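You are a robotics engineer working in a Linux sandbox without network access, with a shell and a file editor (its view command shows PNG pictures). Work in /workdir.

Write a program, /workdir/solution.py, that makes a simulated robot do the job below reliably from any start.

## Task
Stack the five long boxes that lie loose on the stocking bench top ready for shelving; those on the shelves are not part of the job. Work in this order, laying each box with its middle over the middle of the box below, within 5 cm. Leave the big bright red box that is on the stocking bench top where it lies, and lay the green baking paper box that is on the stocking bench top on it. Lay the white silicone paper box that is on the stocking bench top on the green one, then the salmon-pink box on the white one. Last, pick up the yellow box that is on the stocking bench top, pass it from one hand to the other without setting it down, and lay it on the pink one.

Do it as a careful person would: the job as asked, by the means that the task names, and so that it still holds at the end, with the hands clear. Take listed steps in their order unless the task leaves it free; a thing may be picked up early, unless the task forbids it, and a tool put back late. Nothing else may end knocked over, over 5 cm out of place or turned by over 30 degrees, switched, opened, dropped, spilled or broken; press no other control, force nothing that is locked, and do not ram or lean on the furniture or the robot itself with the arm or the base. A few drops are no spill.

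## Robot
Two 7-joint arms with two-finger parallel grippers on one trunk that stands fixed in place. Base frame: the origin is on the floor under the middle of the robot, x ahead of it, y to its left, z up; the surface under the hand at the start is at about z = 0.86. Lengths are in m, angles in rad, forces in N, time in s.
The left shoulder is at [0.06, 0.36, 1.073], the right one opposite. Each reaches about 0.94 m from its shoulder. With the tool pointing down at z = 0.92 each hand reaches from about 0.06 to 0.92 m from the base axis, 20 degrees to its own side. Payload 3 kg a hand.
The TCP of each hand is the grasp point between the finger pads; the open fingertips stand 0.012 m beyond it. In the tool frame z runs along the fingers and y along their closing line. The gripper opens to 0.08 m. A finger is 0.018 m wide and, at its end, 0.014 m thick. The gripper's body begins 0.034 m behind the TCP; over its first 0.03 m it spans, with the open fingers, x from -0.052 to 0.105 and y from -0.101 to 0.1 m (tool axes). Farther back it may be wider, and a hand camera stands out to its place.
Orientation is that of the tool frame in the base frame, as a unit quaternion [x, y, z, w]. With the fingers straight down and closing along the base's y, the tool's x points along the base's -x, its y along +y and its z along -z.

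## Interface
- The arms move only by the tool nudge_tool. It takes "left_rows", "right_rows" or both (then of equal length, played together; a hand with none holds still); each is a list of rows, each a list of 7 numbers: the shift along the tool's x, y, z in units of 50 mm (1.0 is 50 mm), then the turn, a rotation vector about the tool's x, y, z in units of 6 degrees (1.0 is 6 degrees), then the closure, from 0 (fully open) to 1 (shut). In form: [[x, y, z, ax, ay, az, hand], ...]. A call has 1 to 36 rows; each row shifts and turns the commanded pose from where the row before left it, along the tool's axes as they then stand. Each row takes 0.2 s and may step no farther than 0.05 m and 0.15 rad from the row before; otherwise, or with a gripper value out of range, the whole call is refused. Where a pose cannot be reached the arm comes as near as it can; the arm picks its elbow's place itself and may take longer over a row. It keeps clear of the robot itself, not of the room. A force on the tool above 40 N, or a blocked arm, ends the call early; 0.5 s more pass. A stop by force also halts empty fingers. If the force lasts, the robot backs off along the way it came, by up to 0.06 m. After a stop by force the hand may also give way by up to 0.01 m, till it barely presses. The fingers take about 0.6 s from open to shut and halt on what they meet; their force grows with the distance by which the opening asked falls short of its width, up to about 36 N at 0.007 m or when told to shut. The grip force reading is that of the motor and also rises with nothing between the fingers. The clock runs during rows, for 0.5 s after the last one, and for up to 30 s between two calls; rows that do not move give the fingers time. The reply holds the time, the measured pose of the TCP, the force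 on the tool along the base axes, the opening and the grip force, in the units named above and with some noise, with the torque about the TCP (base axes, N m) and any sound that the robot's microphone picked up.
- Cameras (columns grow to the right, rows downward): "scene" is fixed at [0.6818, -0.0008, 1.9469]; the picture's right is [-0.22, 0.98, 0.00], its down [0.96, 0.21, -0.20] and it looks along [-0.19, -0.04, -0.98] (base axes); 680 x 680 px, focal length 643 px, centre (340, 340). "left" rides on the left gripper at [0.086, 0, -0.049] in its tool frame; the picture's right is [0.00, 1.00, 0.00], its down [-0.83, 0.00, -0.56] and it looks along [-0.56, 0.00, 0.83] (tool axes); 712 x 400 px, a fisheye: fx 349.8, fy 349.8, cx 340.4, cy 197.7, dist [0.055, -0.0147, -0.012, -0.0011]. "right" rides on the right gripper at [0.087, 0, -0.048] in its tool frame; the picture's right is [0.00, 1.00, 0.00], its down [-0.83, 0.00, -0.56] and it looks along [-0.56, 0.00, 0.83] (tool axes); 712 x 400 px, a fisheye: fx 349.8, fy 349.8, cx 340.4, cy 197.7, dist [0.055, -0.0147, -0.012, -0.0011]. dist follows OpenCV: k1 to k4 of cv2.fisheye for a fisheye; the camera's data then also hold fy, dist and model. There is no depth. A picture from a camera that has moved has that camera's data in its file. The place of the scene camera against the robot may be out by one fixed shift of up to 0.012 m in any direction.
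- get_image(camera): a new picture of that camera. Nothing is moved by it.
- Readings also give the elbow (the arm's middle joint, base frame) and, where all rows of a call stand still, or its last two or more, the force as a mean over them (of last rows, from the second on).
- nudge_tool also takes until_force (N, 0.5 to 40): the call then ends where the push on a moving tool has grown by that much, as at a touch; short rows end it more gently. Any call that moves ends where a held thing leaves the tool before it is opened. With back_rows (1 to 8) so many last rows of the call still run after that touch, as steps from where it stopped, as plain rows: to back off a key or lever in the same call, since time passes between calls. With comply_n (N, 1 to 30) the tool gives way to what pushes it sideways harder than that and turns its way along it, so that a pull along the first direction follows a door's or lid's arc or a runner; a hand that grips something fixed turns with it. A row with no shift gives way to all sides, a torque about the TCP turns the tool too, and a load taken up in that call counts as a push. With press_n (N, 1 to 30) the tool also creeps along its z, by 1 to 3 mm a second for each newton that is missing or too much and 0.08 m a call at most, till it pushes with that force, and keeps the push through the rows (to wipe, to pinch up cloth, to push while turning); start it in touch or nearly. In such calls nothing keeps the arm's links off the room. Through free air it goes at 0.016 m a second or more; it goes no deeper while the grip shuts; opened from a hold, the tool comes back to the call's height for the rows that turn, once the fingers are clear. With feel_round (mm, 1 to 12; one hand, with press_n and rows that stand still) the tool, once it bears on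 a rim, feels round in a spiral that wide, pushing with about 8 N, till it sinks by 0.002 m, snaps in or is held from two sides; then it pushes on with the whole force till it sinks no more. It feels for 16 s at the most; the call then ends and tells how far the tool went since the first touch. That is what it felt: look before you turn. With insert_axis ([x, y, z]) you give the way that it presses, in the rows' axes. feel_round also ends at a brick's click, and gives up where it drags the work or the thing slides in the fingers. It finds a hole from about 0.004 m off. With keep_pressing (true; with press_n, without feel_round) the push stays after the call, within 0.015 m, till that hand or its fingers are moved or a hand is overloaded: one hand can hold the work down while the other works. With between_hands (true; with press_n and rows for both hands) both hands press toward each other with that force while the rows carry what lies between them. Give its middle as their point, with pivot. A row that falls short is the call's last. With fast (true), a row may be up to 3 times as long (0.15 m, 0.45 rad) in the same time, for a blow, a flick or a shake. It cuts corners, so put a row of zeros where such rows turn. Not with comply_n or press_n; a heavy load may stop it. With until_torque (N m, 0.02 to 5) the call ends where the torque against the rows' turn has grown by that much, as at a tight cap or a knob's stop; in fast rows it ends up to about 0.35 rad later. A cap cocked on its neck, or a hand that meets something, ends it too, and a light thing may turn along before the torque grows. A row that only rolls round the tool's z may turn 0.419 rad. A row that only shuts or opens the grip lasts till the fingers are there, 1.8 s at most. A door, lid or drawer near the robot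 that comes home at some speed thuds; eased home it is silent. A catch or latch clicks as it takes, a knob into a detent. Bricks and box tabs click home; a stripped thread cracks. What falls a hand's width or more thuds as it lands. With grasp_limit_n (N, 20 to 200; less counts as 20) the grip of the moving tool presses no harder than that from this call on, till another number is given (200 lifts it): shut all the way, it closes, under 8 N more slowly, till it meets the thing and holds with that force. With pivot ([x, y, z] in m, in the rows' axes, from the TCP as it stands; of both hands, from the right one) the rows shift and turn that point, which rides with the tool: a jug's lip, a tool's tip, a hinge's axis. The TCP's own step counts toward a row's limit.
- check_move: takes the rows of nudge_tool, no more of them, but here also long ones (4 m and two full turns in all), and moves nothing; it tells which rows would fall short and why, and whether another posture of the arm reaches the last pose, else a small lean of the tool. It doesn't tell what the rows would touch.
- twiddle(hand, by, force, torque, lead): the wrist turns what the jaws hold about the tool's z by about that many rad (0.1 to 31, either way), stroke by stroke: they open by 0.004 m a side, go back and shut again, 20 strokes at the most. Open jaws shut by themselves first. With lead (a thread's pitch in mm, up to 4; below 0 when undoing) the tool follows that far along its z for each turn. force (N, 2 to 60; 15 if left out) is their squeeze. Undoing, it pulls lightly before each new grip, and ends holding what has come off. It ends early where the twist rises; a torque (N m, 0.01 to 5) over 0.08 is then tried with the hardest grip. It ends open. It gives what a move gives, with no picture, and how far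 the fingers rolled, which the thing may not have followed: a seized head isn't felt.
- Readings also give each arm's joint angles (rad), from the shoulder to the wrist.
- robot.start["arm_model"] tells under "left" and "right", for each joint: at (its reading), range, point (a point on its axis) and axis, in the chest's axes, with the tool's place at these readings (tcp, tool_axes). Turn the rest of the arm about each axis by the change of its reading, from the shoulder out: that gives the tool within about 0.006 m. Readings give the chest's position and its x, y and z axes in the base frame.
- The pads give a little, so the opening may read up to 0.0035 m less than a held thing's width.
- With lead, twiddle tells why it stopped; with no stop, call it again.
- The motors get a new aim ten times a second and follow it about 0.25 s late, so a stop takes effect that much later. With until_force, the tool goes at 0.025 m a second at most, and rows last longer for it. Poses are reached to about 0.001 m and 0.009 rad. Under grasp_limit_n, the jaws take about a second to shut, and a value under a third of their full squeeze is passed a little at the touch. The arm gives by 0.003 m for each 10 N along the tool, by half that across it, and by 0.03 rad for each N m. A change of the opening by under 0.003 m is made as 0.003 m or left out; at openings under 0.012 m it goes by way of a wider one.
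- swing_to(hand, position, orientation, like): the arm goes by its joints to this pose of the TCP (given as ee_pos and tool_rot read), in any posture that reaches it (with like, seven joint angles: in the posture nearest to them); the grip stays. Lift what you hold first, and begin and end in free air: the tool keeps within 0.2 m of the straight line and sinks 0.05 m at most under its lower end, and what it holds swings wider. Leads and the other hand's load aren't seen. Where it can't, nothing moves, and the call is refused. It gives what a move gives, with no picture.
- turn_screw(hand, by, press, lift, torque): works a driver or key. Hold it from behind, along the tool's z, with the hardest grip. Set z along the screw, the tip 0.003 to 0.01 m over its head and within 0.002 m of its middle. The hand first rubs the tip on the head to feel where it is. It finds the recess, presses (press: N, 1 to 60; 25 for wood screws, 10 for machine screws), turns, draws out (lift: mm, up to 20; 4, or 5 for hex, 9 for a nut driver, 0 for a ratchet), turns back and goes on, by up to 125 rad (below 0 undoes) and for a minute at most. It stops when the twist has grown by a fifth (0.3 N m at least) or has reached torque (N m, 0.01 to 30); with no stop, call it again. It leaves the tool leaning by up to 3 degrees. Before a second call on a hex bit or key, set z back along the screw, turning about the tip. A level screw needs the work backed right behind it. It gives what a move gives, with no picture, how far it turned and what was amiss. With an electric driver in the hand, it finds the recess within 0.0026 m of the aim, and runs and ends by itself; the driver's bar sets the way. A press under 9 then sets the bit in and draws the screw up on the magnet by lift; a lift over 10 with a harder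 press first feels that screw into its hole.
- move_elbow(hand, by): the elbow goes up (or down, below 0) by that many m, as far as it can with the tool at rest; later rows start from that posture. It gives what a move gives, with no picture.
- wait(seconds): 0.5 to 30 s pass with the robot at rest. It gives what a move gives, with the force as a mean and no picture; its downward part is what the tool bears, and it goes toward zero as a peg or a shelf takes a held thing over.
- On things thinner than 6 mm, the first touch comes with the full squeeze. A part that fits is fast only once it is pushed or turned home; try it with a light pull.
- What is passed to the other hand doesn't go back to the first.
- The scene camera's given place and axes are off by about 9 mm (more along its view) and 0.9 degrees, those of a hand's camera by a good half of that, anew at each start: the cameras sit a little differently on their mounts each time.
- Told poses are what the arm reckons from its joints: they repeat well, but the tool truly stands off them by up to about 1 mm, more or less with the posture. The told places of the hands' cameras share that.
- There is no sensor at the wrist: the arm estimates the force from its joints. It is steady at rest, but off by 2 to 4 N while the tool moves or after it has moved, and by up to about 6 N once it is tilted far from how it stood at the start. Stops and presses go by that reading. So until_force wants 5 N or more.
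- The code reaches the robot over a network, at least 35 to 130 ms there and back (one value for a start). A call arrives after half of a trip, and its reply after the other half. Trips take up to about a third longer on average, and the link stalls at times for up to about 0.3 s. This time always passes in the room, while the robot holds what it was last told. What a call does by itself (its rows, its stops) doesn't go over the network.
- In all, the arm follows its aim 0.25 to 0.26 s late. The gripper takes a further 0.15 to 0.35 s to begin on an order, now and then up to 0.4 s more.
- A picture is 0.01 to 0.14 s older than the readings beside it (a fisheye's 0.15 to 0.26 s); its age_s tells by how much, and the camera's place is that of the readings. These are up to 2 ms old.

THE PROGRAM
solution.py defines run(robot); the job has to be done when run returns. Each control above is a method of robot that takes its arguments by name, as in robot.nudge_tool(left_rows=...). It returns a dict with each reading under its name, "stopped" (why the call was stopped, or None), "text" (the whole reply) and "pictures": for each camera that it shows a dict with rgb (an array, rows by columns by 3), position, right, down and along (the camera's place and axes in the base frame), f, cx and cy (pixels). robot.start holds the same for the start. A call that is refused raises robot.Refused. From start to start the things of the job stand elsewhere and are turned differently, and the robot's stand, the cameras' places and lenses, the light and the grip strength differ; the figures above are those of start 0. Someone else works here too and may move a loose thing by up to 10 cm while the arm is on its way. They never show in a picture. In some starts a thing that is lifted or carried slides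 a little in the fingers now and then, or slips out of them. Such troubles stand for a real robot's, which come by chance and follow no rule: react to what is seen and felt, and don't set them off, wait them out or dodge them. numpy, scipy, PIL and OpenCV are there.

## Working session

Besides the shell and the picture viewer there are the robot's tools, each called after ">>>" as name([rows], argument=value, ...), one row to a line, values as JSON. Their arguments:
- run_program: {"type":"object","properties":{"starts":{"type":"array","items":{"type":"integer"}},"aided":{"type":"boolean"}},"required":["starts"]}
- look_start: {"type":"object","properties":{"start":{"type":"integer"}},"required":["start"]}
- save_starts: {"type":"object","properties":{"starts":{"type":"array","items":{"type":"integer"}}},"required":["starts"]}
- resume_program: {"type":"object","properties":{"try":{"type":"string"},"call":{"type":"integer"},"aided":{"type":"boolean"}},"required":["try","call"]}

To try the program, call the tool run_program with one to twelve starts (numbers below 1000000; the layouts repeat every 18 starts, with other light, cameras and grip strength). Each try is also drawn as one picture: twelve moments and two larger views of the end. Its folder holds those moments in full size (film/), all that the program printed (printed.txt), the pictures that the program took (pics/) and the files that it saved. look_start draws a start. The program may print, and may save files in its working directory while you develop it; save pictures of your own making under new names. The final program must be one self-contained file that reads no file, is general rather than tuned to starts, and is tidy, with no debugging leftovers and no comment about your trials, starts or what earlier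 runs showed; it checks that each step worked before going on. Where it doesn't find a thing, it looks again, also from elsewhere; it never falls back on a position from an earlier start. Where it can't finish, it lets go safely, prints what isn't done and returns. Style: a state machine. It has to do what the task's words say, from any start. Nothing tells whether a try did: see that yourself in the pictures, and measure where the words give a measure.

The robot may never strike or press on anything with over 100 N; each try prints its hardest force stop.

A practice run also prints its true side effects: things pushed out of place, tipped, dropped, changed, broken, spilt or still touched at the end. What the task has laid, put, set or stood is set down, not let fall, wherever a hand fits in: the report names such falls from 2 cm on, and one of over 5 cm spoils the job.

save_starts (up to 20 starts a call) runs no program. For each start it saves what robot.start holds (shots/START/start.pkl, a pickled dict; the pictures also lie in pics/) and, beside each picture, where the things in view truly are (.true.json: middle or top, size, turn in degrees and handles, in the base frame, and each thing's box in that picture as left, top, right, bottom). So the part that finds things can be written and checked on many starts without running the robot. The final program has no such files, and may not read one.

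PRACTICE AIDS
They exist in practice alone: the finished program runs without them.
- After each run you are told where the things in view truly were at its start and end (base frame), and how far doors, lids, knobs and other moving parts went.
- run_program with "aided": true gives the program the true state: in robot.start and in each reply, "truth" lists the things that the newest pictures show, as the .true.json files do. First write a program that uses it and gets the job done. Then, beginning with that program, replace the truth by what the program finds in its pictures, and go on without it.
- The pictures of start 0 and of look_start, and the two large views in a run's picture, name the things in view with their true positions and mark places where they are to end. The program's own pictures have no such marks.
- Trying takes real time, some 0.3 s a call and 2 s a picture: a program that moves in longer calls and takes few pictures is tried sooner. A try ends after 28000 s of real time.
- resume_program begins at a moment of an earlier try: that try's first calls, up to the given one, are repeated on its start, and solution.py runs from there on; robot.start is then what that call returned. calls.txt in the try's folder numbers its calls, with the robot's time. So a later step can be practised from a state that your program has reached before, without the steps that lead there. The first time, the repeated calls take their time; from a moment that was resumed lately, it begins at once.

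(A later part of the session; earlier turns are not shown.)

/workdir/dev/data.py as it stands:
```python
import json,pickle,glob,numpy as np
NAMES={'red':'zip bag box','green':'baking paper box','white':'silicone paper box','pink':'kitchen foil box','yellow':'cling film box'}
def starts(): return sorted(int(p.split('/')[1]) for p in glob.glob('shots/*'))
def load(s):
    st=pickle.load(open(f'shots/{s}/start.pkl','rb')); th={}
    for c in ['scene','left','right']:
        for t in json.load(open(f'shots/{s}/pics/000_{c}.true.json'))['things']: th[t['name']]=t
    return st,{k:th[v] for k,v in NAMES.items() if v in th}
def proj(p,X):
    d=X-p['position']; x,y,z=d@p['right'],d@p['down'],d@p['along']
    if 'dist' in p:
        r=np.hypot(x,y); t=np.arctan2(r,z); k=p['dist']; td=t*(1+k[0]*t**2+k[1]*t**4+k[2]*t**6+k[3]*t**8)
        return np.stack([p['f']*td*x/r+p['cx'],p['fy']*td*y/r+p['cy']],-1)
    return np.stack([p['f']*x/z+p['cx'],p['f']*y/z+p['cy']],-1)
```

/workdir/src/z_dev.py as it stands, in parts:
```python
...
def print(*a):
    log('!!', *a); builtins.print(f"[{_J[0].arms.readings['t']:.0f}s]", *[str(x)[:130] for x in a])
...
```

```bash
cd /workdir; cat src/e_job.py src/z_dev.py
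```

```text
# ---------------------------------------------------------------- the job

MAX_SETBACKS = 14
MAX_STEPS = 250
CARRY_STEP = 0.035   # m in a row, with a box in the hand
PULL_FORCE = 8       # N on a box's top, to draw it over the bench
NEAREST_SIGHT = 0.021  # a hand's camera makes nothing of a face that is closer than this
LOOKOUTS = {"right": ((0.50, -0.50), (0.70, -0.55), (0.50, -0.80), (0.60, -0.20)),
            "left": ((0.50, 0.50), (0.68, 0.50), (0.50, 0.75), (0.60, 0.20))}


class State(Enum):
    SURVEY = auto()   # look over the whole bench
    PLAN = auto()     # choose the next errand
    SIGHT = auto()    # look at the box from close by
    PULL = auto()     # draw it clear of its neighbour
    GRASP = auto()    # take it and lift it
    PASS = auto()     # pass it to the other hand
    AIM = auto()      # bring it beside the stack and look at both
    LAY = auto()      # set it down and let go
    VERIFY = auto()   # see that it lies as it should
    RECOVER = auto()  # get the hands free after a setback
    DONE = auto()
    GIVE_UP = auto()


class Job:
    """The state machine. Each state's method does its step, checks it and names the next state."""

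    def __init__(self, robot):
        self.arms = Arms(robot)
        self.first_views = [self.arms.view(hand, robot.start) for hand in HANDS]
        self.planner = None
        self.boxes = {}         # where the boxes lie, but for a held one
        self.first_places = {}  # where they lay at first
        self.untouched = set()  # the names of those that still lie there
        self.outlines = []      # all that the cameras have seen of them there
        self.errand = None
        self.hand = None        # the hand at work
        self.held = None        # the box in that hand, in the tool's axes
        self.dropped = None     # the name of a box that was last known to be in a hand
        self.doubted = None     # a box's place that the last look before a grasp did not bear out
        self.survey_due = True
        self.setbacks = 0

    def run(self):
        steps = {State.SURVEY: self.survey, State.PLAN: self.plan, State.SIGHT: self.sight,
                 State.PULL: self.pull, State.GRASP: self.grasp, State.PASS: self.pass_over,
                 State.AIM: self.aim, State.LAY: self.lay, State.VERIFY: self.verify,
                 State.RECOVER: self.recover}
        state = State.SURVEY
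        for _ in range(MAX_STEPS):
            try:
                state = steps[state]()
            except Setback as setback:
                print(f"Setback in {state.name.lower()}: {setback}")
                self.setbacks += 1
                state = State.RECOVER if self.setbacks < MAX_SETBACKS else State.GIVE_UP
            if state in (State.DONE, State.GIVE_UP):
                break
        if state is State.DONE:
            print("The five boxes are stacked.")
        else:
            self.give_up()

    # ---- moving

    def travel(self, hand, goal):
        """Take a hand, and the box in it if there is one, to a pose by a clear way."""
        held = self.held if hand == self.hand else None
        start = self.arms.aims[hand]
        if self.planner:
            poses = self.planner.route(hand, start, goal, self.boxes.values(), held)
        else:
            poses = [start.moved(max(0.0, goal.centre[2] - 0.1 - start.centre[2]) * UP), goal]
        self.arms.move(hand, poses, CARRY_STEP if held else 0.045)
        if held:
            self.check_hold()

    def park(self, *hands):
        for hand in hands:
            if not self.arms.tool(hand).near(parking(hand), 0.02, 5 * DEG):
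                self.travel(hand, parking(hand))

    def descend(self, tool, height):
        """Bring the hand at work over the pose, and then straight down to that height above it."""
        hand = self.hand
        if abs(self.arms.opening(hand) - self.errand.grip.opening) > 0.004:
            self.arms.set_opening(hand, self.errand.grip.opening)
        rise = self.arms.aims[hand].centre[2] - tool.centre[2]
        self.arms.move(hand, [within_reach(hand, tool.moved(lift * UP), 0.003) for lift in (rise, height)], 0.03)

    def withdraw(self, hand, opening=FULL_OPENING, outward=0.0):
        """Open the fingers and lift them clear of the box between them."""
        self.arms.set_opening(hand, opening)
        tool = self.arms.aims[hand]
        self.arms.move(hand, [within_reach(hand, tool.moved(0.05 * UP + outward * tool.axes[:, 0]), 0.003)], 0.02)

    def let_go(self, box):
        self.boxes[box.name] = box
        self.held = self.dropped = None
        self.withdraw(self.hand, FULL_OPENING if self.errand.stacking else self.errand.grip.opening)

    def check_hold(self):
        if not self.arms.holds(self.hand, self.held.name):
            raise Setback(f"the {self.held.name} box is no longer in the fingers")

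    def held_box(self):
        return self.arms.tool(self.hand) @ self.held

    # ---- finding the boxes

    def in_the_way(self, name):
        """The boxes that may hide this one."""
        held = [self.held_box()] if self.held and self.held.name != name else []
        return apart_from(self.boxes, name) + held

    def is_covered(self, box):
        return any(box.bears(other) and abs(wrap(box.yaw - other.yaw, np.pi)) < 20 * DEG
                   for other in self.boxes.values())

    def settled(self, found):
        """The fit, made again lying flat if the box is as good as level on the bench or on another."""
        box, others = found.box, self.in_the_way(found.box.name)
        floors = [BENCH_Z] + [other.top for other in others if other.beside(box.centre) < 0.005]
        floor = min(floors, key=lambda level: abs(level - box.foot))
        if abs(floor - box.foot) > 0.016 or box.slope > 3 * DEG:
            return found
        views = [outline.view for outline in found.outlines]
        return fit(Box.flat(box.name, box.centre, box.yaw, floor), views, LYING, others)

    def find_again(self, view, box, radius=0.13):
        """The fit of a box at or near its known place and at the same height, or None."""
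        others = self.in_the_way(box.name)
        aslant = box.slope > 3 * DEG
        found = fit(box, [view], ANYHOW if aslant else LYING, others)
        if found.sides > 30 and found.support > (0.7 if aslant else 0.88):
            return found
        if aslant:
            return None
        found, merit = find(view, box, radius, 45 * DEG, LYING, others)
        return found if merit > 0.15 and found.support > 0.65 else None

    def find_anywhere(self, view, name):
        guess = Box.flat(name, (0.6, -0.08), 0.0)
        found, merit = find(view, guess, 0.7, 90 * DEG, LEVEL, self.in_the_way(name))
        return self.settled(found) if merit > 0.2 else None

    def find_close_up(self, view, box):
        """The fit of a box under the hand's camera; aslant or at another height only if that is clear."""
        best = self.find_again(view, box)
        needed = best.support + 0.15 if best else 0.65
        for rise in (0.0, 0.03, 0.06, -0.03):
            if needed < 1 and box.foot + rise > BENCH_Z - 0.01:
                guess = Box.flat(box.name, box.centre, box.yaw, box.foot + rise)
                free, merit = find(view, guess, 0.13, 45 * DEG, ANYHOW, self.in_the_way(box.name))
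                if merit > 0.15 and free.box.corners()[:, 2].min() > BENCH_Z - 0.016:
                    free = self.settled(free)
                    if free.support > needed:
                        best, needed = free, free.support
        return best

    def looked_twice(self, box):
        """Whether the box was doubted at this place before, and has been sighted there again since."""
        before, self.doubted = self.doubted, box
        return before is not None and before.name == box.name and before.near(box, 0.006, 1.5 * DEG)

    def notice_moves(self, view, skip=None):
        """Follow the boxes that the view shows to have been moved. Returns their names."""
        moved = []
        for name, box in list(self.boxes.items()):
            if name == skip or self.is_covered(box):
                continue
            found = self.find_again(view, box)
            if found and not found.box.near(box, 0.015, 3 * DEG) and found.ends >= 4 and found.support > 0.8:
                self.relocate(found.box)
                moved.append(name)
        return moved

    def relocate(self, box):
        """Note a box's new place; the boxes that it covered are taken to have gone with it."""
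        before = self.boxes[box.name]
        beneath = [other for other in self.boxes.values() if other.bears(before) and self.is_covered(other)]
        for other in beneath:
            self.boxes[other.name] = box @ before.inverse() @ other
        self.boxes[box.name] = box
        self.untouched.discard(box.name)

    def stack_has_moved(self, scene):
        """Follow the box that the held one is to lie on. Returns whether it has been moved."""
        below = self.boxes[ORDER[ORDER.index(self.held.name) - 1]]
        if below.name in self.notice_moves(scene):
            return True
        share = scene.colour_share(below, self.in_the_way(below.name))
        if share is not None and share < 0.1 and not self.find_again(scene, below, 0.01):
            raise Setback(f"the {below.name} box is no longer on top of the stack")
        return False

    def recount_stack(self, view, pile):
        """Find the top of what was stacked, and keep the boxes under it. Returns whether it was found."""
        for height in reversed(range(len(pile))):
            guess = pile[height]
            found, merit = find(view, guess, 0.15, 90 * DEG, LYING)
            if merit < 0.15:
                continue
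            in_place = found.box.near(guess, 0.015, 3 * DEG) or found.box.reversed().near(guess, 0.015, 3 * DEG)
            on_bench = Box.flat(guess.name, guess.centre, guess.yaw)
            if in_place or not height or merit > find(view, on_bench, 0.3, 90 * DEG, LYING)[1]:
                self.boxes = {box.name: box for box in pile[:height + 1]}
                if guess.name == self.dropped or not height:
                    self.boxes[guess.name] = found.box
                elif not in_place and self.find_again(view, pile[height - 1], 0.01):
                    self.boxes[guess.name] = found.box
                elif not in_place:
                    self.relocate(found.box)
                return True
        return False

    def calibrate(self, views, radius):
        """Fit the cameras' errors and the boxes' first places to each other, with these views added."""
        count = len(self.outlines)
        for view in views:
            seen = dict(self.boxes)
            for _ in range(2):
                fits = []
                for name in sorted(self.untouched):
                    found, merit = find(view, seen[name], radius, 4 * DEG, LEVEL, apart_from(seen, name))
                    if merit > 0.15 and found.support > 0.6 and found.box.near(self.boxes[name], 1.5 * radius, 4 * DEG):
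                        seen[name] = found.box
                        fits.append(found)
            self.outlines += [found.outlines[0] for found in fits]
        if len(self.outlines) > count:
            self.first_places, _ = adjust(self.first_places, self.outlines, 2 * LYING, list(self.arms.cameras.values()))
            self.boxes.update((name, self.first_places[name]) for name in self.untouched)

    # ---- seeing a held box

    def between_fingers(self, box, shift_back=0.0):
        """The box put square and midway between the fingers of the hand at work, in that tool's axes."""
        held = self.arms.tool(self.hand).inverse() @ box.shifted([-shift_back, 0, 0, 0, 0, 0])
        across = np.array([0.0, np.sign(held.axes[1, 1]), 0.0])
        along = held.axes[:, 0] * [1, 0, 1] / np.linalg.norm(held.axes[::2, 0])
        axes = np.column_stack([along, across, np.cross(along, across)])
        return replace(held, centre=held.centre * [1, 0, 1], axes=axes)

    def sense_sag(self):
        """See from the hand at work how far the box has sunk and tipped in its fingers."""
        view, guess = self.arms.look(self.hand), self.held_box()
        if guess.local(view.frame()[0])[2] - guess.half[2] > NEAREST_SIGHT:
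            found = fit_held(guess, self.arms.tool(self.hand).centre, view)
            if found.support > 0.75 and found.sides >= 12:
                self.held = self.between_fingers(found.box, guess.local(found.box.centre)[0])

    def sense_shift(self, scene):
        """See in the scene how far the box has slid along between the fingers."""
        box = self.held_box()
        others = self.in_the_way(box.name)
        (match, score), = search(scene, box, 0.13, 0.0, others)
        along, across, _ = box.local(match.centre)
        if score > 0.1 and abs(across) < 0.02:
            found = fit(box.shifted([along, 0, 0, 0, 0, 0]), [scene], LYING * [1, 0.2, 0, 0, 0, 0.2], others)
            if found.ends >= 4 and found.support > 0.6:
                self.held = self.between_fingers(found.box)

    def watch_hold(self):
        """See from the free hand how the box sits in the other. Returns whether it was seen."""
        self.check_hold()
        view = self.arms.look(other_hand(self.hand))
        found = fit(self.held_box(), [view], HELD, reaches=(0.02, 0.01, 0.005, 0.003))
        if found.support > 0.6:
            self.held = self.between_fingers(found.box)
        return found.support > 0.6

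    # ---- the states

    def survey(self):
        self.park(*HANDS)
        scene = self.arms.look("scene")
        pile = stack_of(self.boxes) if "red" in self.boxes else []
        if pile and ORDER[len(pile):len(pile) + 1] == (self.dropped,):
            pile.append(pile[-1].carrying(self.dropped))
        if not self.recount_stack(scene, pile) and pile:
            hand = max(HANDS, key=lambda hand: reach_left(hand, upright_tool(pile[-1].centre, 0)))
            yaw = parking(hand).yaw + wrap(pile[-1].yaw - parking(hand).yaw, np.pi)
            self.travel(hand, overhead(hand, upright_tool(pile[-1].centre + 0.03 * UP, yaw), pile))
            view = self.arms.look(hand)
            self.park(hand)
            if not self.recount_stack(view, pile):
                self.boxes = {}
        self.dropped = None
        for name in ("red", "green", "yellow", "pink", "white"):
            found = None if name in self.boxes else self.find_anywhere(scene, name)
            if found:
                self.boxes[name] = found.box
        if not self.planner and self.boxes:
            self.first_places = {name: Box.flat(name, box.centre, box.yaw) for name, box in self.boxes.items()}
            self.untouched = set(self.boxes)
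            self.calibrate([scene, *self.first_views, *map(self.arms.look, HANDS)], 0.06)
            self.planner = Planner(Bench(scene, self.boxes.values()))
        for hand, places in LOOKOUTS.items():
            for xy in places:
                missing = [name for name in ORDER if name not in self.boxes]
                if missing:
                    self.travel(hand, within_reach(hand, upright_tool([*xy, 1.2], parking(hand).yaw)))
                    view = self.arms.look(hand)
                    for found in filter(None, (self.find_anywhere(view, name) for name in missing)):
                        self.boxes[found.box.name] = found.box
            self.park(hand)
        self.survey_due = False
        return State.PLAN

    def plan(self):
        if self.survey_due:
            return State.SURVEY
        if "red" not in self.boxes or not self.planner:
            raise Setback("the red box is not to be seen")
        height = len(stack_of(self.boxes))
        if height == len(ORDER):
            return State.DONE
        if ORDER[height] not in self.boxes:
            raise Setback(f"the {ORDER[height]} box is not to be seen")
        self.errand = self.planner.next_errand(self.boxes)
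        if not self.errand:
            raise Setback(f"there is no way to take the {ORDER[height]} box")
        self.hand = self.errand.hand
        return State.SIGHT

    def sight(self):
        hand, box = self.hand, self.boxes[self.errand.name]
        self.park(other_hand(hand))
        for back in (0.0, -0.08, 0.15):
            self.travel(hand, overhead(hand, self.errand.grip.tool(box), self.boxes.values(), back))
            view = self.arms.look(hand)
            self.calibrate([view], 0.01)
            found = self.find_close_up(view, self.boxes[box.name])
            if found and found.ends >= 4:
                self.boxes[box.name] = found.box
                self.untouched.discard(box.name)
                if self.notice_moves(view, box.name) or not found.box.near(box, 0.01, 2.5 * DEG):
                    return State.PLAN
                return State.PULL if isinstance(self.errand.grip, Press) else State.GRASP
        raise Setback(f"the {box.name} box is not where it was")

    def pull(self):
        hand, box, goal = self.hand, self.boxes[self.errand.name], self.errand.goal
        tool = self.errand.grip.tool(box)
        self.descend(tool, 0.015)
        if not self.arms.touch_down(hand, tool):
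            self.planner.failed.append(tool)
            raise Setback(f"the fingertips did not come to rest on the {box.name} box")
        shift = (goal.centre - box.centre) * [1, 1, 0]
        stopped = self.arms.follow(hand, [self.arms.aims[hand].moved(shift)], 0.006, press_n=PULL_FORCE)
        if stopped:
            raise Setback(f"the {box.name} box would not be drawn aside: {stopped}")
        self.let_go(box.moved(shift))
        return State.VERIFY

    def grasp(self):
        hand, grip, box = self.hand, self.errand.grip, self.boxes[self.errand.name]
        tool = grip.tool(box)
        self.descend(tool, grip.depth + 0.03)
        found = self.find_close_up(self.arms.look(hand), box)
        in_place = found and found.box.near(box, 0.03, 2.5 * DEG) and abs(box.local(found.box.centre)[1]) < 0.007
        if not in_place and not self.looked_twice(box):
            return State.SIGHT
        if not self.arms.ease_to(hand, tool):
            self.planner.failed.append(tool)
            raise Setback(f"the hand met something on its way down to the {box.name} box")
        self.arms.set_opening(hand, 0.0)
        if not self.arms.holds(hand, box.name):
            raise Setback(f"the fingers did not shut on the {box.name} box")
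        if box.name == ORDER[-1] and hand != self.planner.taker:
            self.planner.taker = None
        expected = grip.shut().tool(box).inverse() @ self.boxes.pop(box.name)
        self.held, self.dropped = expected, box.name
        self.arms.move(hand, [within_reach(hand, tool.moved(0.03 * UP), 0.003)], 0.012)
        self.check_hold()
        scene = self.arms.look("scene")
        self.sense_sag()
        self.sense_shift(scene)
        self.notice_moves(scene)
        if not self.held.near(expected, 0.03, 6 * DEG):
            self.arms.touch_down(hand, tool)
            self.let_go(self.held_box())
            raise Setback(f"the {box.name} box sat badly in the fingers")
        return State.PASS if self.errand.meeting else State.AIM if self.errand.stacking else State.LAY

    def pass_over(self):
        giver, taker, name = self.hand, other_hand(self.hand), self.errand.name
        grip, outward = taker_grip(self.errand.grip), np.array([0.0, HANDS[taker], 0.0])
        self.travel(giver, self.errand.meeting @ self.held.inverse())
        self.arms.set_opening(taker, grip.opening)
        self.travel(taker, grip.tool(self.held_box()).moved(0.1 * UP + 0.08 * outward))
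        if not self.watch_hold():
            raise Setback(f"the {taker} hand does not see the {name} box in the {giver} one")
        box, giving = self.held_box(), self.arms.tool(giver)
        grip = replace(grip, offset=GIVER_OFFSET + TAKER_OFFSET + grip.way * box.local(giving.centre)[0])
        if grip.offset > TAKER_OFFSET + 0.016:
            raise Setback(f"the {name} box has slid too far to be passed")
        tool = grip.tool(box)
        self.arms.move(taker, [tool.moved(0.045 * UP + away * outward) for away in (0.04, 0.018)], 0.025)
        self.check_hold()
        if not self.arms.ease_to(taker, tool):
            raise Setback(f"the {taker} hand met something on its way to the {name} box")
        self.arms.set_opening(taker, 0.0)
        if not self.arms.holds(taker, name):
            raise Setback(f"the {taker} hand did not get hold of the {name} box")
        self.hand = taker
        self.held = self.between_fingers(box)
        self.withdraw(giver, outward=0.02)
        self.check_hold()
        self.planner.taker = taker
        self.arms.move(giver, [within_reach(giver, giving.moved(0.1 * UP - 0.08 * outward))])
        self.watch_hold()
        self.park(giver)
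        self.check_hold()
        return State.AIM

    def aim(self):
        errand = self.errand
        for _ in range(3):
            goal = self.boxes[ORDER[ORDER.index(errand.name) - 1]].carrying(errand.name)
            errand.goal = goal if abs(wrap(goal.yaw - errand.goal.yaw)) < 90 * DEG else goal.reversed()
            self.travel(self.hand, self.planner.side_step(self.hand, self.held, self.held_box(), errand.goal,
                                                          list(self.boxes.values())))
            scene = self.arms.look("scene")
            self.sense_sag()
            self.sense_shift(scene)
            if not self.stack_has_moved(scene):
                return State.LAY
        raise Setback("the stack does not stay in its place")

    def lay(self):
        hand, goal = self.hand, self.errand.goal
        self.travel(hand, within_reach(hand, (goal @ self.held.inverse()).moved(LAY_HEIGHT * UP), 0.003))
        self.sense_sag()
        tool = goal @ self.held.inverse()
        self.arms.move(hand, [tool.moved(0.015 * UP)], 0.012)
        self.check_hold()
        at_rest = self.arms.touch_down(hand, tool)
        self.check_hold()
        if not at_rest:
            raise Setback(f"the {goal.name} box did not come to rest where it should")
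        if self.errand.stacking and self.stack_has_moved(self.arms.look("scene")):
            self.arms.move(hand, [within_reach(hand, tool.moved(LAY_HEIGHT * UP), 0.003)], 0.012)
            return State.AIM
        self.let_go(goal)
        return State.VERIFY

    def verify(self):
        hand, box = self.hand, self.boxes[self.errand.name]
        self.travel(hand, overhead(hand, upright_tool(box.centre, self.arms.tool(hand).yaw), self.boxes.values()))
        view, others = self.arms.look(hand), self.in_the_way(box.name)
        found = fit(box, [view], LYING, others)
        as_laid = found.support > 0.4 and found.box.near(box, 0.012, 2 * DEG) and (view.colour_share(box, others) or 0) > 0.5
        if found.support > 0.85 or not as_laid:
            found = self.find_close_up(view, box)
            if not found or abs(found.box.foot - box.foot) > 0.012:
                raise Setback(f"the {box.name} box does not lie where it was laid")
            self.boxes[box.name] = found.box
        self.survey_due |= self.errand.stacking and box.name == ORDER[-1]
        return State.PLAN

    def recover(self):
        self.survey_due = True
        self.untouched.clear()
        if self.held and not self.arms.holds(self.hand, self.held.name):
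            self.held = None
        for hand in HANDS:
            if not (self.held and hand == self.hand) and self.arms.tool(hand).centre[2] < parking(hand).centre[2] - 0.01:
                self.withdraw(hand, outward=0.02 if self.held else 0.0)
        if not self.held:
            return State.SURVEY
        self.park(other_hand(self.hand))
        obstacles = list(self.boxes.values())
        for spot in self.planner.free_spots(self.held_box(), obstacles, self.boxes["red"]):
            for goal in sorted((spot, spot.reversed()), key=lambda end: abs(wrap(end.yaw - self.held_box().yaw))):
                if self.planner.pose_cost(self.hand, goal @ self.held.inverse(), FULL_OPENING, obstacles) < 1.5:
                    self.errand = replace(self.errand, goal=goal, stacking=False, meeting=None)
                    return State.LAY
        return State.GIVE_UP

    def give_up(self):
        """Set down what is held, clear the hands and say what is left to do."""
        try:
            if self.recover() is State.LAY:
                self.lay()
            elif self.held:
                self.arms.touch_down(self.hand, self.arms.tool(self.hand).moved((BENCH_Z - self.held_box().foot) * UP))
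                self.let_go(self.held_box())
            self.park(*HANDS)
        except Setback as setback:
            print(f"Setback in clearing the hands: {setback}")
        height = len(stack_of(self.boxes)) if "red" in self.boxes else 1
        print("Not done. Not seen to be stacked:", ", ".join(ORDER[height:]) or "the last look at the stack failed")


def run(robot):
    Job(robot).run()


# ---- development wrapper
import builtins, pickle, time as _time, traceback
_LOG = open('log.txt', 'w')
_N = {'red':'zip bag box','green':'baking paper box','white':'silicone paper box','pink':'kitchen foil box','yellow':'cling film box'}
def log(*a): builtins.print(*a, file=_LOG, flush=True)
_J = []
_INJECT = 0
def print(*a):
    log('!!', *a); builtins.print(f"[{_J[0].arms.readings['t']:.0f}s]", *[str(x)[:130] for x in a])
class _Spy:
    def __init__(s, robot):
        s._r = robot; s.start = robot.start; s.Refused = robot.Refused; s.calls = []; s.truth = {}; s.note('start', {}, robot.start)
        s.rng = np.random.default_rng(int(np.asarray(robot.start['pictures']['scene']['rgb']).sum())); s.budget = _INJECT; s.state = ''
    def note(s, k, kw, r):
        s.calls.append((k, kw, {a: b for a, b in r.items() if a != 'pictures'}))
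        for t in r.get('truth') or []:
            for n, m in _N.items():
                if t['name'] == m:
                    o = s.truth.get(n); j = _J[0] if _J else None
                    if o and np.linalg.norm(np.subtract(o['centre'], t['centre'])) > 0.004 and j and n in j.boxes and np.linalg.norm(j.boxes[n].centre - t['centre']) > 0.008:
                        log(f"   MOVED {n} call {len(s.calls)-1} t {r.get('t')} {o['centre']} {o['yaw']} -> {t['centre']} {t['yaw']} tilt {t['tilt']} L {r.get('left_ee_pos')} R {r.get('right_ee_pos')}")
                    s.truth[n] = t
        if r.get('stopped'):
            h = 'left' if 'left_rows' in kw else 'right'
            log(f"   stop call {len(s.calls)-1} {r['stopped'][:90]} at {r[h+'_ee_pos']} F {r[h+'_contact_force']}")
    def __getattr__(s, k):
        def f(**kw):
            j = _J[0] if _J else None; key = j and j.held and j.hand + '_rows'; hit = False
            if k == 'nudge_tool' and s.budget and key in kw and 'until_force' not in kw and len(kw[key]) >= 7 and kw[key][0][6] == 1:
                rows = kw[key]; side = sum(np.hypot(r[0], r[1]) for r in rows) * 0.05
                if side > 0.1 and s.rng.random() < {'lay': 0.35, 'aim': 0.15, 'pass_over': 0.15}.get(s.state, 0):
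                    n = int(s.rng.integers(1, len(rows) - 4)); s.budget -= 1; hit = True
                    kw = {**kw, key: rows[:n] + [[*r[:6], 0.0] for r in rows[n:n + 3]]}
            r = getattr(s._r, k)(**kw)
            if hit: r['stopped'] = f'injected in row {n} of {len(rows)}'
            s.note(k, kw, r)
            if hit: log('   FELL', j.held.name, {a: b for a, b in (s.truth.get(j.held.name) or {}).items() if a in ('centre', 'yaw', 'tilt')})
            return r
        return f
def _err(spy, b):
    t = spy.truth.get(b.name)
    s = f"{b.name[0]}({b.centre[0]:.3f},{b.centre[1]:.3f},{b.centre[2]:.3f},{b.yaw/DEG:.0f},{b.slope/DEG:.1f})"
    if t:
        e = (b.centre - t['centre']) @ b.axes * 1000
        s += f"e[{e[0]:.0f},{e[1]:.0f},{e[2]:.0f},{wrap(b.yaw/DEG-t['yaw'],180):.1f},t{t['tilt']}]"
    return s
def run(robot):
    spy = _Spy(robot); job = Job(spy); _J.append(job)
    def wrap_state(n):
        f = getattr(job, n)
        def g(*a):
            spy.state = n; c = _time.process_time(); r = f(*a); e = job.errand
            s = f"{n:9s} t{job.arms.readings['t']:.0f} call{len(spy.calls)-1} cpu{_time.process_time()-c:.1f} "
            if n == 'survey': s += ' '.join(_err(spy, b) for b in job.boxes.values()) + ' cam ' + str({k: np.round(c.error*[1e3,1e3,1e3,57,57,57],1).tolist() for k, c in job.arms.cameras.items()})
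            elif n == 'plan' and r is State.SIGHT and isinstance(e.grip, Press): s += f"{e.name} {e.hand} pull c{e.cost:.1f} press{e.grip.way},{e.grip.offset},{e.grip.tilt/DEG:.0f} by {np.round(e.goal.centre-job.boxes[e.name].centre,2)}"
            elif n == 'plan' and r is State.SIGHT: s += f"{e.name} {e.hand} {'stack' if e.stacking else 'aside'} c{e.cost:.1f} grip{np.round([e.grip.way,e.grip.offset,e.grip.depth,e.grip.opening,e.grip.tilt/DEG,e.grip.lean/DEG],3).tolist()} goal {np.round(e.goal.centre,3)} {e.goal.yaw/DEG:.0f} meet {e.meeting and np.round(e.meeting.centre,2)}"
            elif job.held: s += 'held ' + _err(spy, job.held_box()) + f" F{job.arms.readings[job.hand+'_grasp_force']} q{job.arms.readings[job.hand+'_joint angles']}"
            elif e and e.name in job.boxes: s += _err(spy, job.boxes[e.name])
            log(s); return r
        setattr(job, n, g)
    for n in 'survey plan sight pull grasp pass_over aim lay verify recover'.split(): wrap_state(n)
    try: job.run()
    except Exception: log(traceback.format_exc()); raise
    finally: pickle.dump(spy.calls, open('calls.pkl', 'wb'))
```

```bash
cd /workdir; cat dev/replay.py dev/sum.py dev/t_tip.py dev/probe_pull.py; cat solution.py | tail -30; sed -n 70,95p runs/015_start24/calls.txt
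```

```text
"""Replay a try's calls into the current code, up to a call; keeps the job and all views."""
import sys,glob,json,pickle; sys.path.insert(0,'/workdir/dev')
from mont import mont
from data import NAMES
exec(open('/workdir/dev/clean.py').read())
class Halt(BaseException): pass
def folder(n): return glob.glob(f'/workdir/runs/{int(n):03d}_*' if isinstance(n,int) else f'/workdir/runs/{int(n.split(":")[0]):03d}_start{n.split(":")[1]}')[0]
def pic(f):
    p=json.load(open(f[:-4]+'.json')); p={k:(np.array(v) if k in('position','right','down','along') else v) for k,v in p.items()}
    p['rgb']=cv2.imread(f)[...,::-1].copy(); p['file']=f; return p
def load_calls(n):
    d=folder(n); calls=pickle.load(open(d+'/calls.pkl','rb'))
    files=sorted((f for f in glob.glob(d+'/pics/*.png')),key=lambda f:int(f.split('/')[-1].split('_')[0]))
    first=[f for f in files if '/000_' in f]; rest=[f for f in files if '/000_' not in f]
    calls[0][2]['pictures']={f.split('_')[-1][:-4]:pic(f) for f in first}
    for k,kw,r in calls:
        if k=='get_image' and rest: f=rest.pop(0); assert kw['camera'] in f; r['file']=f
    return calls
class Fake:
    class Refused(Exception): pass
    def __init__(s,n,upto): s.calls=load_calls(n); s.start=s.calls[0][2]; s.i=0; s.upto=upto; s.truth={}; s.note(s.start)
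    def note(s,r):
        for t in r.get('truth') or []:
            for n,m in NAMES.items():
                if t['name']==m: s.truth[n]=t
    def __getattr__(s,k):
        def f(**kw):
            s.i+=1
            if s.i>s.upto or s.i>=len(s.calls): raise Halt('limit')
            kk,kkw,r=s.calls[s.i]
            if kk!=k or set(kw)!=set(kkw) or kw.get('camera')!=kkw.get('camera'): raise Halt(f'mismatch at {s.i}: {k} {kk}')
            if 'file' in r: r['pictures']={kw['camera']:pic(r['file'])}
            s.note(r); return r
        return f
def replay(n,upto):
    fake=Fake(n,upto); job=Job(fake); job.views={}; look=job.arms.look
    def spy(c):
        v=look(c); job.views[fake.i]=v; return v
    job.arms.look=spy; job.fake=fake
    try: job.run()
    except Halt as h: print('halt:',h)
    return job
def draw(view,fits=(),boxes=(),mask=False):
    im=np.ascontiguousarray(view.lens['rgb'][...,::-1]).copy()
    if mask:
        P=grid(np.arange(0,1.3,.01),np.arange(-1,1,.01),[0.9]); s=view.shows(P)
        for u in view.project(P[~s]): cv2.circle(im,tuple(np.int32(np.clip(u,-9,9999)).tolist()),1,(255,0,0),-1)
    for b in boxes:
        for u in edge_points(view,b,())[1]: cv2.circle(im,tuple(np.int32((u-.5)*16).tolist()),20,(255,255,0),-1,shift=4)
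    for f in fits:
        for o in f.outlines:
            if o.view is view:
                for u in view.project(f.box.world(o.sought)): cv2.circle(im,tuple(np.int32((u-.5)*16).tolist()),16,(0,255,255),-1,shift=4)
                for u,m in zip(o.pixels,o.misfit(f.box)): cv2.circle(im,tuple(np.int32((u-.5)*16).tolist()),20,(255,0,255) if abs(m)<2.2 else (0,0,0),-1,shift=4)
    return im
def sb(b): return f"{b.name}({b.centre[0]:.3f},{b.centre[1]:.3f},{b.centre[2]:.3f},{b.yaw/DEG:.1f},{b.slope/DEG:.1f})"
def sf(f): return f and f"{sb(f.box)} sides{f.sides} ends{f.ends} sup{f.support:.2f}"
if __name__=='__main__':
    calls=load_calls(sys.argv[1]); fs=[calls[int(i)][2]['file'] for i in sys.argv[2:]]; mont(fs,'/workdir/dev/a.png',2 if len(fs)>1 else 1,1.0)
import sys,glob,re
for d in sorted(glob.glob(f'/workdir/runs/{int(sys.argv[1]):03d}_*'),key=lambda d:int(d.split('start')[1])):
    if len(sys.argv)>2 and d.split('start')[1] not in sys.argv[2:]: continue
    L=open(d+'/log.txt').read().split('\n'); out=[]; worst={}; prev=''; n=0
    for l in L:
        k=l.split(' ')[0]
        for m in re.finditer(r'e\[(-?\d+),(-?\d+),(-?\d+),(-?[\d.]+),t(\d+)',l):
            v=[abs(float(x)) for x in m.groups()]; w=worst.setdefault(k,[0]*5); worst[k]=[max(a,b) for a,b in zip(w,v)]
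        if k=='plan' and 'grip' in l:
            p=l.split(); g=re.search(r'grip\[(.*?)\]',l).group(1).replace(' ','').split(',')
            out.append(f"{p[4][0]}{p[5][0].upper()}{'>' if p[6]=='aside' else ''}"+('' if g[1:]==['0.0','0.023','0.08','0.0','0.0'] else '['+','.join(x.replace('0.0','.0') if len(x)>3 else x[:-2] for x in g[1:])+']'))
        if k=='plan' and ' pull ' in l: p=l.split(); out.append(f"{p[4][0]}{p[5][0].upper()}~"+l.split(' pull ')[1].replace(' ','_'))
        if k=='sight' and prev=='grasp': out.append('(relook)')
        if (k=='!!' and 'are stacked' not in l and 'get there: injected' not in l and 'get there: stopped in' not in l) or 'MOVED' in l or 'FELL' in l or ('stop call' in l and 'as was asked' not in l) or 'Error' in l:
            n+=1
            if n<10: out.append('\n      '+l.strip()[:170]+'\n     ')
        if k: prev=k
    print(d.split('/')[-1],' '.join(out))
    print('      err',' '.join(f"{k}:{'/'.join(f'{x:g}' for x in v[:4])}" for k,v in worst.items() if k in('survey','sight','grasp','pass_over','aim','verify')))
import sys,pickle,glob; sys.path.insert(0,'dev')
exec(open('/workdir/dev/replay.py').read().split("if __name__")[0])
for run in sys.argv[1:]:
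  for d in sorted(glob.glob(f'runs/{int(run):03d}_*'),key=lambda d:int(d.split('start')[1])):
    calls=pickle.load(open(d+'/calls.pkl','rb')); out=[]; last=None
    for i,(k,kw,r) in enumerate(calls):
        if k!='nudge_tool': continue
        t=[t for t in r.get('truth') or [] if t['name']==NAMES['yellow']]
        if not t: continue
        t=t[0]
        hs=[h for h in HANDS if r[h+'_grasp_force']>6 and np.linalg.norm(np.subtract(r[h+'_ee_pos'],t['centre']))<0.08]
        if len(hs)!=1: continue
        h=hs[0]; T=Rotation.from_quat(r[h+'_tool_rot']).as_matrix(); tilt=np.arcsin(-T[2,0])/DEG
        off=np.linalg.norm(np.subtract(r[h+'_ee_pos'],t['centre'])[:2])
        s=f"{t['tilt']}/{tilt:.0f}"
        if not last or last[0]!=h: out.append(f"| {h[0]} F{r[h+'_grasp_force']:.0f} o{off*1000:.0f} t{r['t']:.0f}")
        if last!=(h,s): out.append(s+f"@{r['t']:.0f}")
        last=(h,s)
    print(d[5:],' '.join(out)[:200])

def run(robot):
    robot.start.setdefault("arm_model", None)
    arms = Arms(robot); hand='right'
    def show(tag):
        r=arms.readings
        print(tag, r['t'], r[hand+'_ee_pos'], r[hand+'_contact_force'], r['stopped'] and r['stopped'][:60], [(t['name'][:5],t['centre'],t['yaw'],t['tilt']) for t in r.get('truth') or [] if t['name'] in('baking paper box','zip bag box')])
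    box=Box.flat('green',(0.471,-0.089),92*DEG)
    away=box.axes[:,1]
    tool=upright_tool(box.centre+(box.half[2]+0.012)*UP-0.008*away, box.yaw+90*DEG).shifted([0,0,0,0,-15*DEG,0])
    arms.move(hand,[tool.moved(0.25*UP),tool.moved(0.02*UP)]); show('above')
    print(arms.feel(hand,tool.moved(-0.012*UP),6,0.003)); show('touch')
    for i in range(2):
        arms.follow(hand,[arms.aims[hand].moved(0.045*away)],0.006,press_n=8); show('drag')
    arms.move(hand,[arms.aims[hand].moved(0.1*UP)],0.02); show('up')
def run(robot):
    r = robot.start
    for limit in (20, 23, 26, 29, 32, 35, 40, 50, 200):
        r = robot.nudge_tool(left_rows=[[0, 0, 0, 0, 0, 0, 1.0]] * 6, grasp_limit_n=limit)
        print(limit, r['left_gripper_width'], r['left_grasp_force'], [l for l in r['text'].split('\n') if 'heard' in l])
70 115.4 s nudge_tool
71 115.5 s get_image
72 118.4 s nudge_tool
73 118.5 s get_image
74 122.1 s nudge_tool
75 124.5 s nudge_tool
76 126.4 s nudge_tool
77 126.5 s get_image
78 126.6 s get_image
79 128.7 s nudge_tool
80 129.7 s nudge_tool
81 134.0 s nudge_tool
82 134.1 s get_image
83 136.1 s nudge_tool
84 139.3 s nudge_tool
85 142.2 s nudge_tool
86 143.7 s nudge_tool
87 145.5 s nudge_tool
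88 147.1 s nudge_tool
89 147.2 s get_image
90 150.3 s nudge_tool
91 155.5 s nudge_tool
92 155.6 s get_image
93 155.8 s get_image
94 158.1 s nudge_tool
95 159.1 s nudge_tool
```

```bash
cd /workdir; cat > /tmp/a.py <<'E'
import pickle
calls=pickle.load(open('runs/015_start24/calls.pkl','rb'))
for i in (75,76,83,84,85,86):
    k,kw,r=calls[i]
    print(i,k,{a:(b if 'rows' not in a else (len(b),b[0])) for a,b in kw.items()})
    print({a:r[a] for a in r if any(s in a for s in('ee_pos','force','torque','width','stopped')) or a=='t'})
    print([t for t in r.get('truth') or [] if t['name']=='cling film box'])
print(calls[85][2]['text'][:2500])
E
python3 /tmp/a.py
```

```text
75 nudge_tool {'left_rows': (2, [0.0, 0.0, 0.0, 0.0, 0.0, 0.0, 1.0]), 'grasp_limit_n': 20}
{'stopped': None, 't': 124.5, 'left_ee_pos': [0.5186, 0.214, 0.8909], 'left_contact_force': [-1.2, -0.1, 2.5], 'left_mean force': [-0.19, -0.77, 1.09], 'left_ft_torque': [0.1, 0.15, 0.27], 'left_gripper_width': 0.0485, 'left_grasp_force': 18.0, 'right_ee_pos': [0.371, -0.5797, 1.2029], 'right_contact_force': [-0.8, 0.0, 0.2], 'right_mean force': [-0.89, 0.04, 0.1], 'right_ft_torque': [-0.01, -0.15, 0.12], 'right_gripper_width': 0.0799, 'right_grasp_force': 0.1}
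[{'name': 'cling film box', 'centre': [0.532, 0.171, 0.885], 'size': [0.315, 0.05, 0.05], 'yaw': -73.0, 'tilt': 0, 'foot_top_z': [0.86, 0.91]}]
76 nudge_tool {'left_rows': (6, [-0.016128126373310958, 0.0, -0.06468638175173291, -5.066634655956491e-19, 0.0, 1.263253899905728e-19, 1.0]), 'grasp_limit_n': 20}
{'stopped': None, 't': 126.4, 'left_ee_pos': [0.5184, 0.2141, 0.9213], 'left_contact_force': [-0.1, -1.0, -1.8], 'left_ft_torque': [0.33, 0.13, -0.01], 'left_gripper_width': 0.0485, 'left_grasp_force': 18.1, 'right_ee_pos': [0.3711, -0.5797, 1.2029], 'right_contact_force': [-0.6, 0.3, 0.2], 'right_ft_torque': [-0.03, -0.15, 0.09], 'right_gripper_width': 0.0799, 'right_grasp_force': 0.0}
[{'name': 'cling film box', 'centre': [0.532, 0.171, 0.915], 'size': [0.315, 0.05, 0.05], 'yaw': -73.0, 'tilt': 0, 'foot_top_z': [0.89, 0.941]}]
83 nudge_tool {'right_rows': (7, [-0.0503705865141868, 2.284634928573226e-05, 0.14665099321613084, 8.140189660513962e-08, 0.007214436247178817, -2.2135542096365936e-08, 0.0]), 'grasp_limit_n': 20}
{'stopped': None, 't': 136.1, 'left_ee_pos': [0.5302, 0.206, 0.9611], 'left_contact_force': [0.1, -0.6, -1.1], 'left_ft_torque': [0.18, 0.17, 0.09], 'left_gripper_width': 0.0485, 'left_grasp_force': 18.0, 'right_ee_pos': [0.5299, 0.1003, 1.0003], 'right_contact_force': [0.3, -2.2, 2.2], 'right_ft_torque': [0.13, -0.11, 0.06], 'right_gripper_width': 0.0799, 'right_grasp_force': 0.1}
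[{'name': 'cling film box', 'centre': [0.53, 0.161, 0.955], 'size': [0.315, 0.05, 0.05], 'yaw': -90.0, 'tilt': 0, 'foot_top_z': [0.93, 0.981]}]
84 nudge_tool {'right_rows': (13, [-0.004545087682691351, 0.00012017599898994646, 0.03198949414551233, -2.4848083448933734e-17, 0.0, -8.48976184505236e-17, 0.0]), 'grasp_limit_n': 20, 'until_force': 9}
{'stopped': None, 't': 139.3, 'left_ee_pos': [0.5302, 0.206, 0.9611], 'left_contact_force': [0.2, -0.6, -1.0], 'left_ft_torque': [0.18, 0.17, 0.09], 'left_gripper_width': 0.0485, 'left_grasp_force': 17.3, 'right_ee_pos': [0.5301, 0.1173, 0.9551], 'right_contact_force': [0.5, -1.2, 2.2], 'right_ft_torque': [0.02, -0.12, 0.07], 'right_gripper_width': 0.0799, 'right_grasp_force': 0.0}
[{'name': 'cling film box', 'centre': [0.53, 0.161, 0.955], 'size': [0.315, 0.05, 0.05], 'yaw': -90.0, 'tilt': 0, 'foot_top_z': [0.93, 0.981]}]
85 nudge_tool {'right_rows': (2, [0.0, 0.0, 0.0, 0.0, 0.0, 0.0, 1.0]), 'grasp_limit_n': 20}
{'stopped': None, 't': 142.2, 'left_ee_pos': [0.53, 0.2061, 0.9616], 'left_contact_force': [0.2, 0.0, 0.1], 'left_mean force': [0.03, -0.5, -0.92], 'left_ft_torque': [-0.11, 0.1, -0.04], 'left_gripper_width': 0.0459, 'left_grasp_force': 17.9, 'right_ee_pos': [0.5298, 0.1174, 0.9554], 'right_contact_force': [0.0, -2.6, 1.6], 'right_mean force': [0.42, -1.52, 2.09], 'right_ft_torque': [0.23, -0.17, 0.14], 'right_gripper_width': 0.0459, 'right_grasp_force': 17.5}
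[{'name': 'cling film box', 'centre': [0.53, 0.161, 0.955], 'size': [0.315, 0.05, 0.05], 'yaw': -90.0, 'tilt': 0, 'foot_top_z': [0.93, 0.981]}]
86 nudge_tool {'left_rows': (2, [0.0, 0.0, 0.0, 0.0, 0.0, 0.0, 0.0]), 'grasp_limit_n': 20}
{'stopped': None, 't': 143.7, 'left_ee_pos': [0.5301, 0.2063, 0.9606], 'left_contact_force': [-0.2, -1.0, 1.2], 'left_mean force': [-0.08, -0.78, 1.28], 'left_ft_torque': [0.03, 0.06, 0.2], 'left_gripper_width': 0.0799, 'left_grasp_force': 0.0, 'right_ee_pos': [0.5299, 0.1176, 0.955], 'right_contact_force': [0.5, -1.5, 3.0], 'right_mean force': [0.57, -1.68, 2.73], 'right_ft_torque': [-0.02, -0.1, 0.05], 'right_gripper_width': 0.0459, 'right_grasp_force': 17.5}
[{'name': 'cling film box', 'centre': [0.53, 0.161, 0.955], 'size': [0.315, 0.05, 0.05], 'yaw': -90.0, 'tilt': 0, 'foot_top_z': [0.93, 0.98]}]
t: 142.2
left_ee_pos: [0.53, 0.2061, 0.9616]
left_tool_rot: [0.702, 0.702, -0.086, 0.086]
left_contact_force: [0.2, 0.0, 0.1]
left_mean force: [0.03, -0.5, -0.92]
left_ft_torque: [-0.11, 0.1, -0.04]
left_gripper_width: 0.0459
left_grasp_force: 17.9
left_joint angles: [1.763, -0.325, -1.508, 2.433, -0.14, 0.672, -1.216]
left_elbow: [0.159, 0.4379, 1.374]
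right_ee_pos: [0.5298, 0.1174, 0.9554]
right_tool_rot: [0.702, -0.702, -0.083, -0.083]
right_contact_force: [0.0, -2.6, 1.6]
right_mean force: [0.42, -1.52, 2.09]
right_ft_torque: [0.23, -0.17, 0.14]
right_gripper_width: 0.0459
right_grasp_force: 17.5
right_joint angles: [0.449, 0.438, 0.346, 1.857, 0.042, 0.707, -0.846]
right_elbow: [0.232, -0.2461, 1.3261]
right joints allow a turn about the tool's z of: [3.142, -3.316]
chest position: [-0.0001, 0.0001, 1.0732]
chest axes: [[1.0, 0.0, 0.0], [0.0, 1.0, 0.0], [0.0, 0.0, 1.0]]
```

```bash
cd /workdir; cat > /tmp/a.py <<'E'
import pickle,glob
for d in sorted(glob.glob('runs/01[1-5]_*')):
    try: calls=pickle.load(open(d+'/calls.pkl','rb'))
    except Exception: continue
    for i,(k,kw,r) in enumerate(calls):
        h=[l for l in r.get('text','').split('\n') if 'heard' in l]
        hk=[(a,r[a]) for a in r if 'hear' in a or 'sound' in a]
        if h or hk: print(d,i,r.get('t'),h,hk)
calls=pickle.load(open('runs/015_start24/calls.pkl','rb'))
print(calls[85][2].keys())
E
python3 /tmp/a.py; cat runs/016_start24/printed.txt
```

```text
runs/012_start7 111 181.7 ['heard: thud'] [('heard', 'thud')]
runs/014_start14 36 58.1 ['heard: thud'] [('heard', 'thud')]
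runs/014_start15 110 191.3 ['heard: thud'] [('heard', 'thud')]
runs/014_start15 127 217.8 ['heard: thud'] [('heard', 'thud')]
runs/015_start18 127 208.6 ['heard: thud'] [('heard', 'thud')]
runs/015_start21 56 83.4 ['heard: thud'] [('heard', 'thud')]
runs/015_start23 94 151.9 ['heard: thud'] [('heard', 'thud')]
runs/015_start24 86 143.7 ['heard: crack'] [('heard', 'crack')]
runs/015_start24 94 158.1 ['heard: thud'] [('heard', 'thud')]
runs/015_start24 233 383.7 ['heard: thud'] [('heard', 'thud')]
dict_keys(['stopped', 'text', 't', 'left_ee_pos', 'left_tool_rot', 'left_contact_force', 'left_mean force', 'left_ft_torque', 'left_gripper_width', 'left_grasp_force', 'left_joint angles', 'left_elbow', 'right_ee_pos', 'right_tool_rot', 'right_contact_force', 'right_mean force', 'right_ft_torque', 'right_gripper_width', 'right_grasp_force', 'right_joint angles', 'right_elbow', "right joints allow a turn about the tool's z of", 'chest position', 'chest axes', 'truth'])
20 0.0485 17.9 []
23 0.0485 18.2 []
26 0.0469 20.3 []
29 0.0422 26.6 ['heard: crack']
32 0.0422 26.7 []
35 0.0422 26.5 []
40 0.0422 26.9 []
50 0.0422 26.5 []
200 0.0422 26.6 []
```

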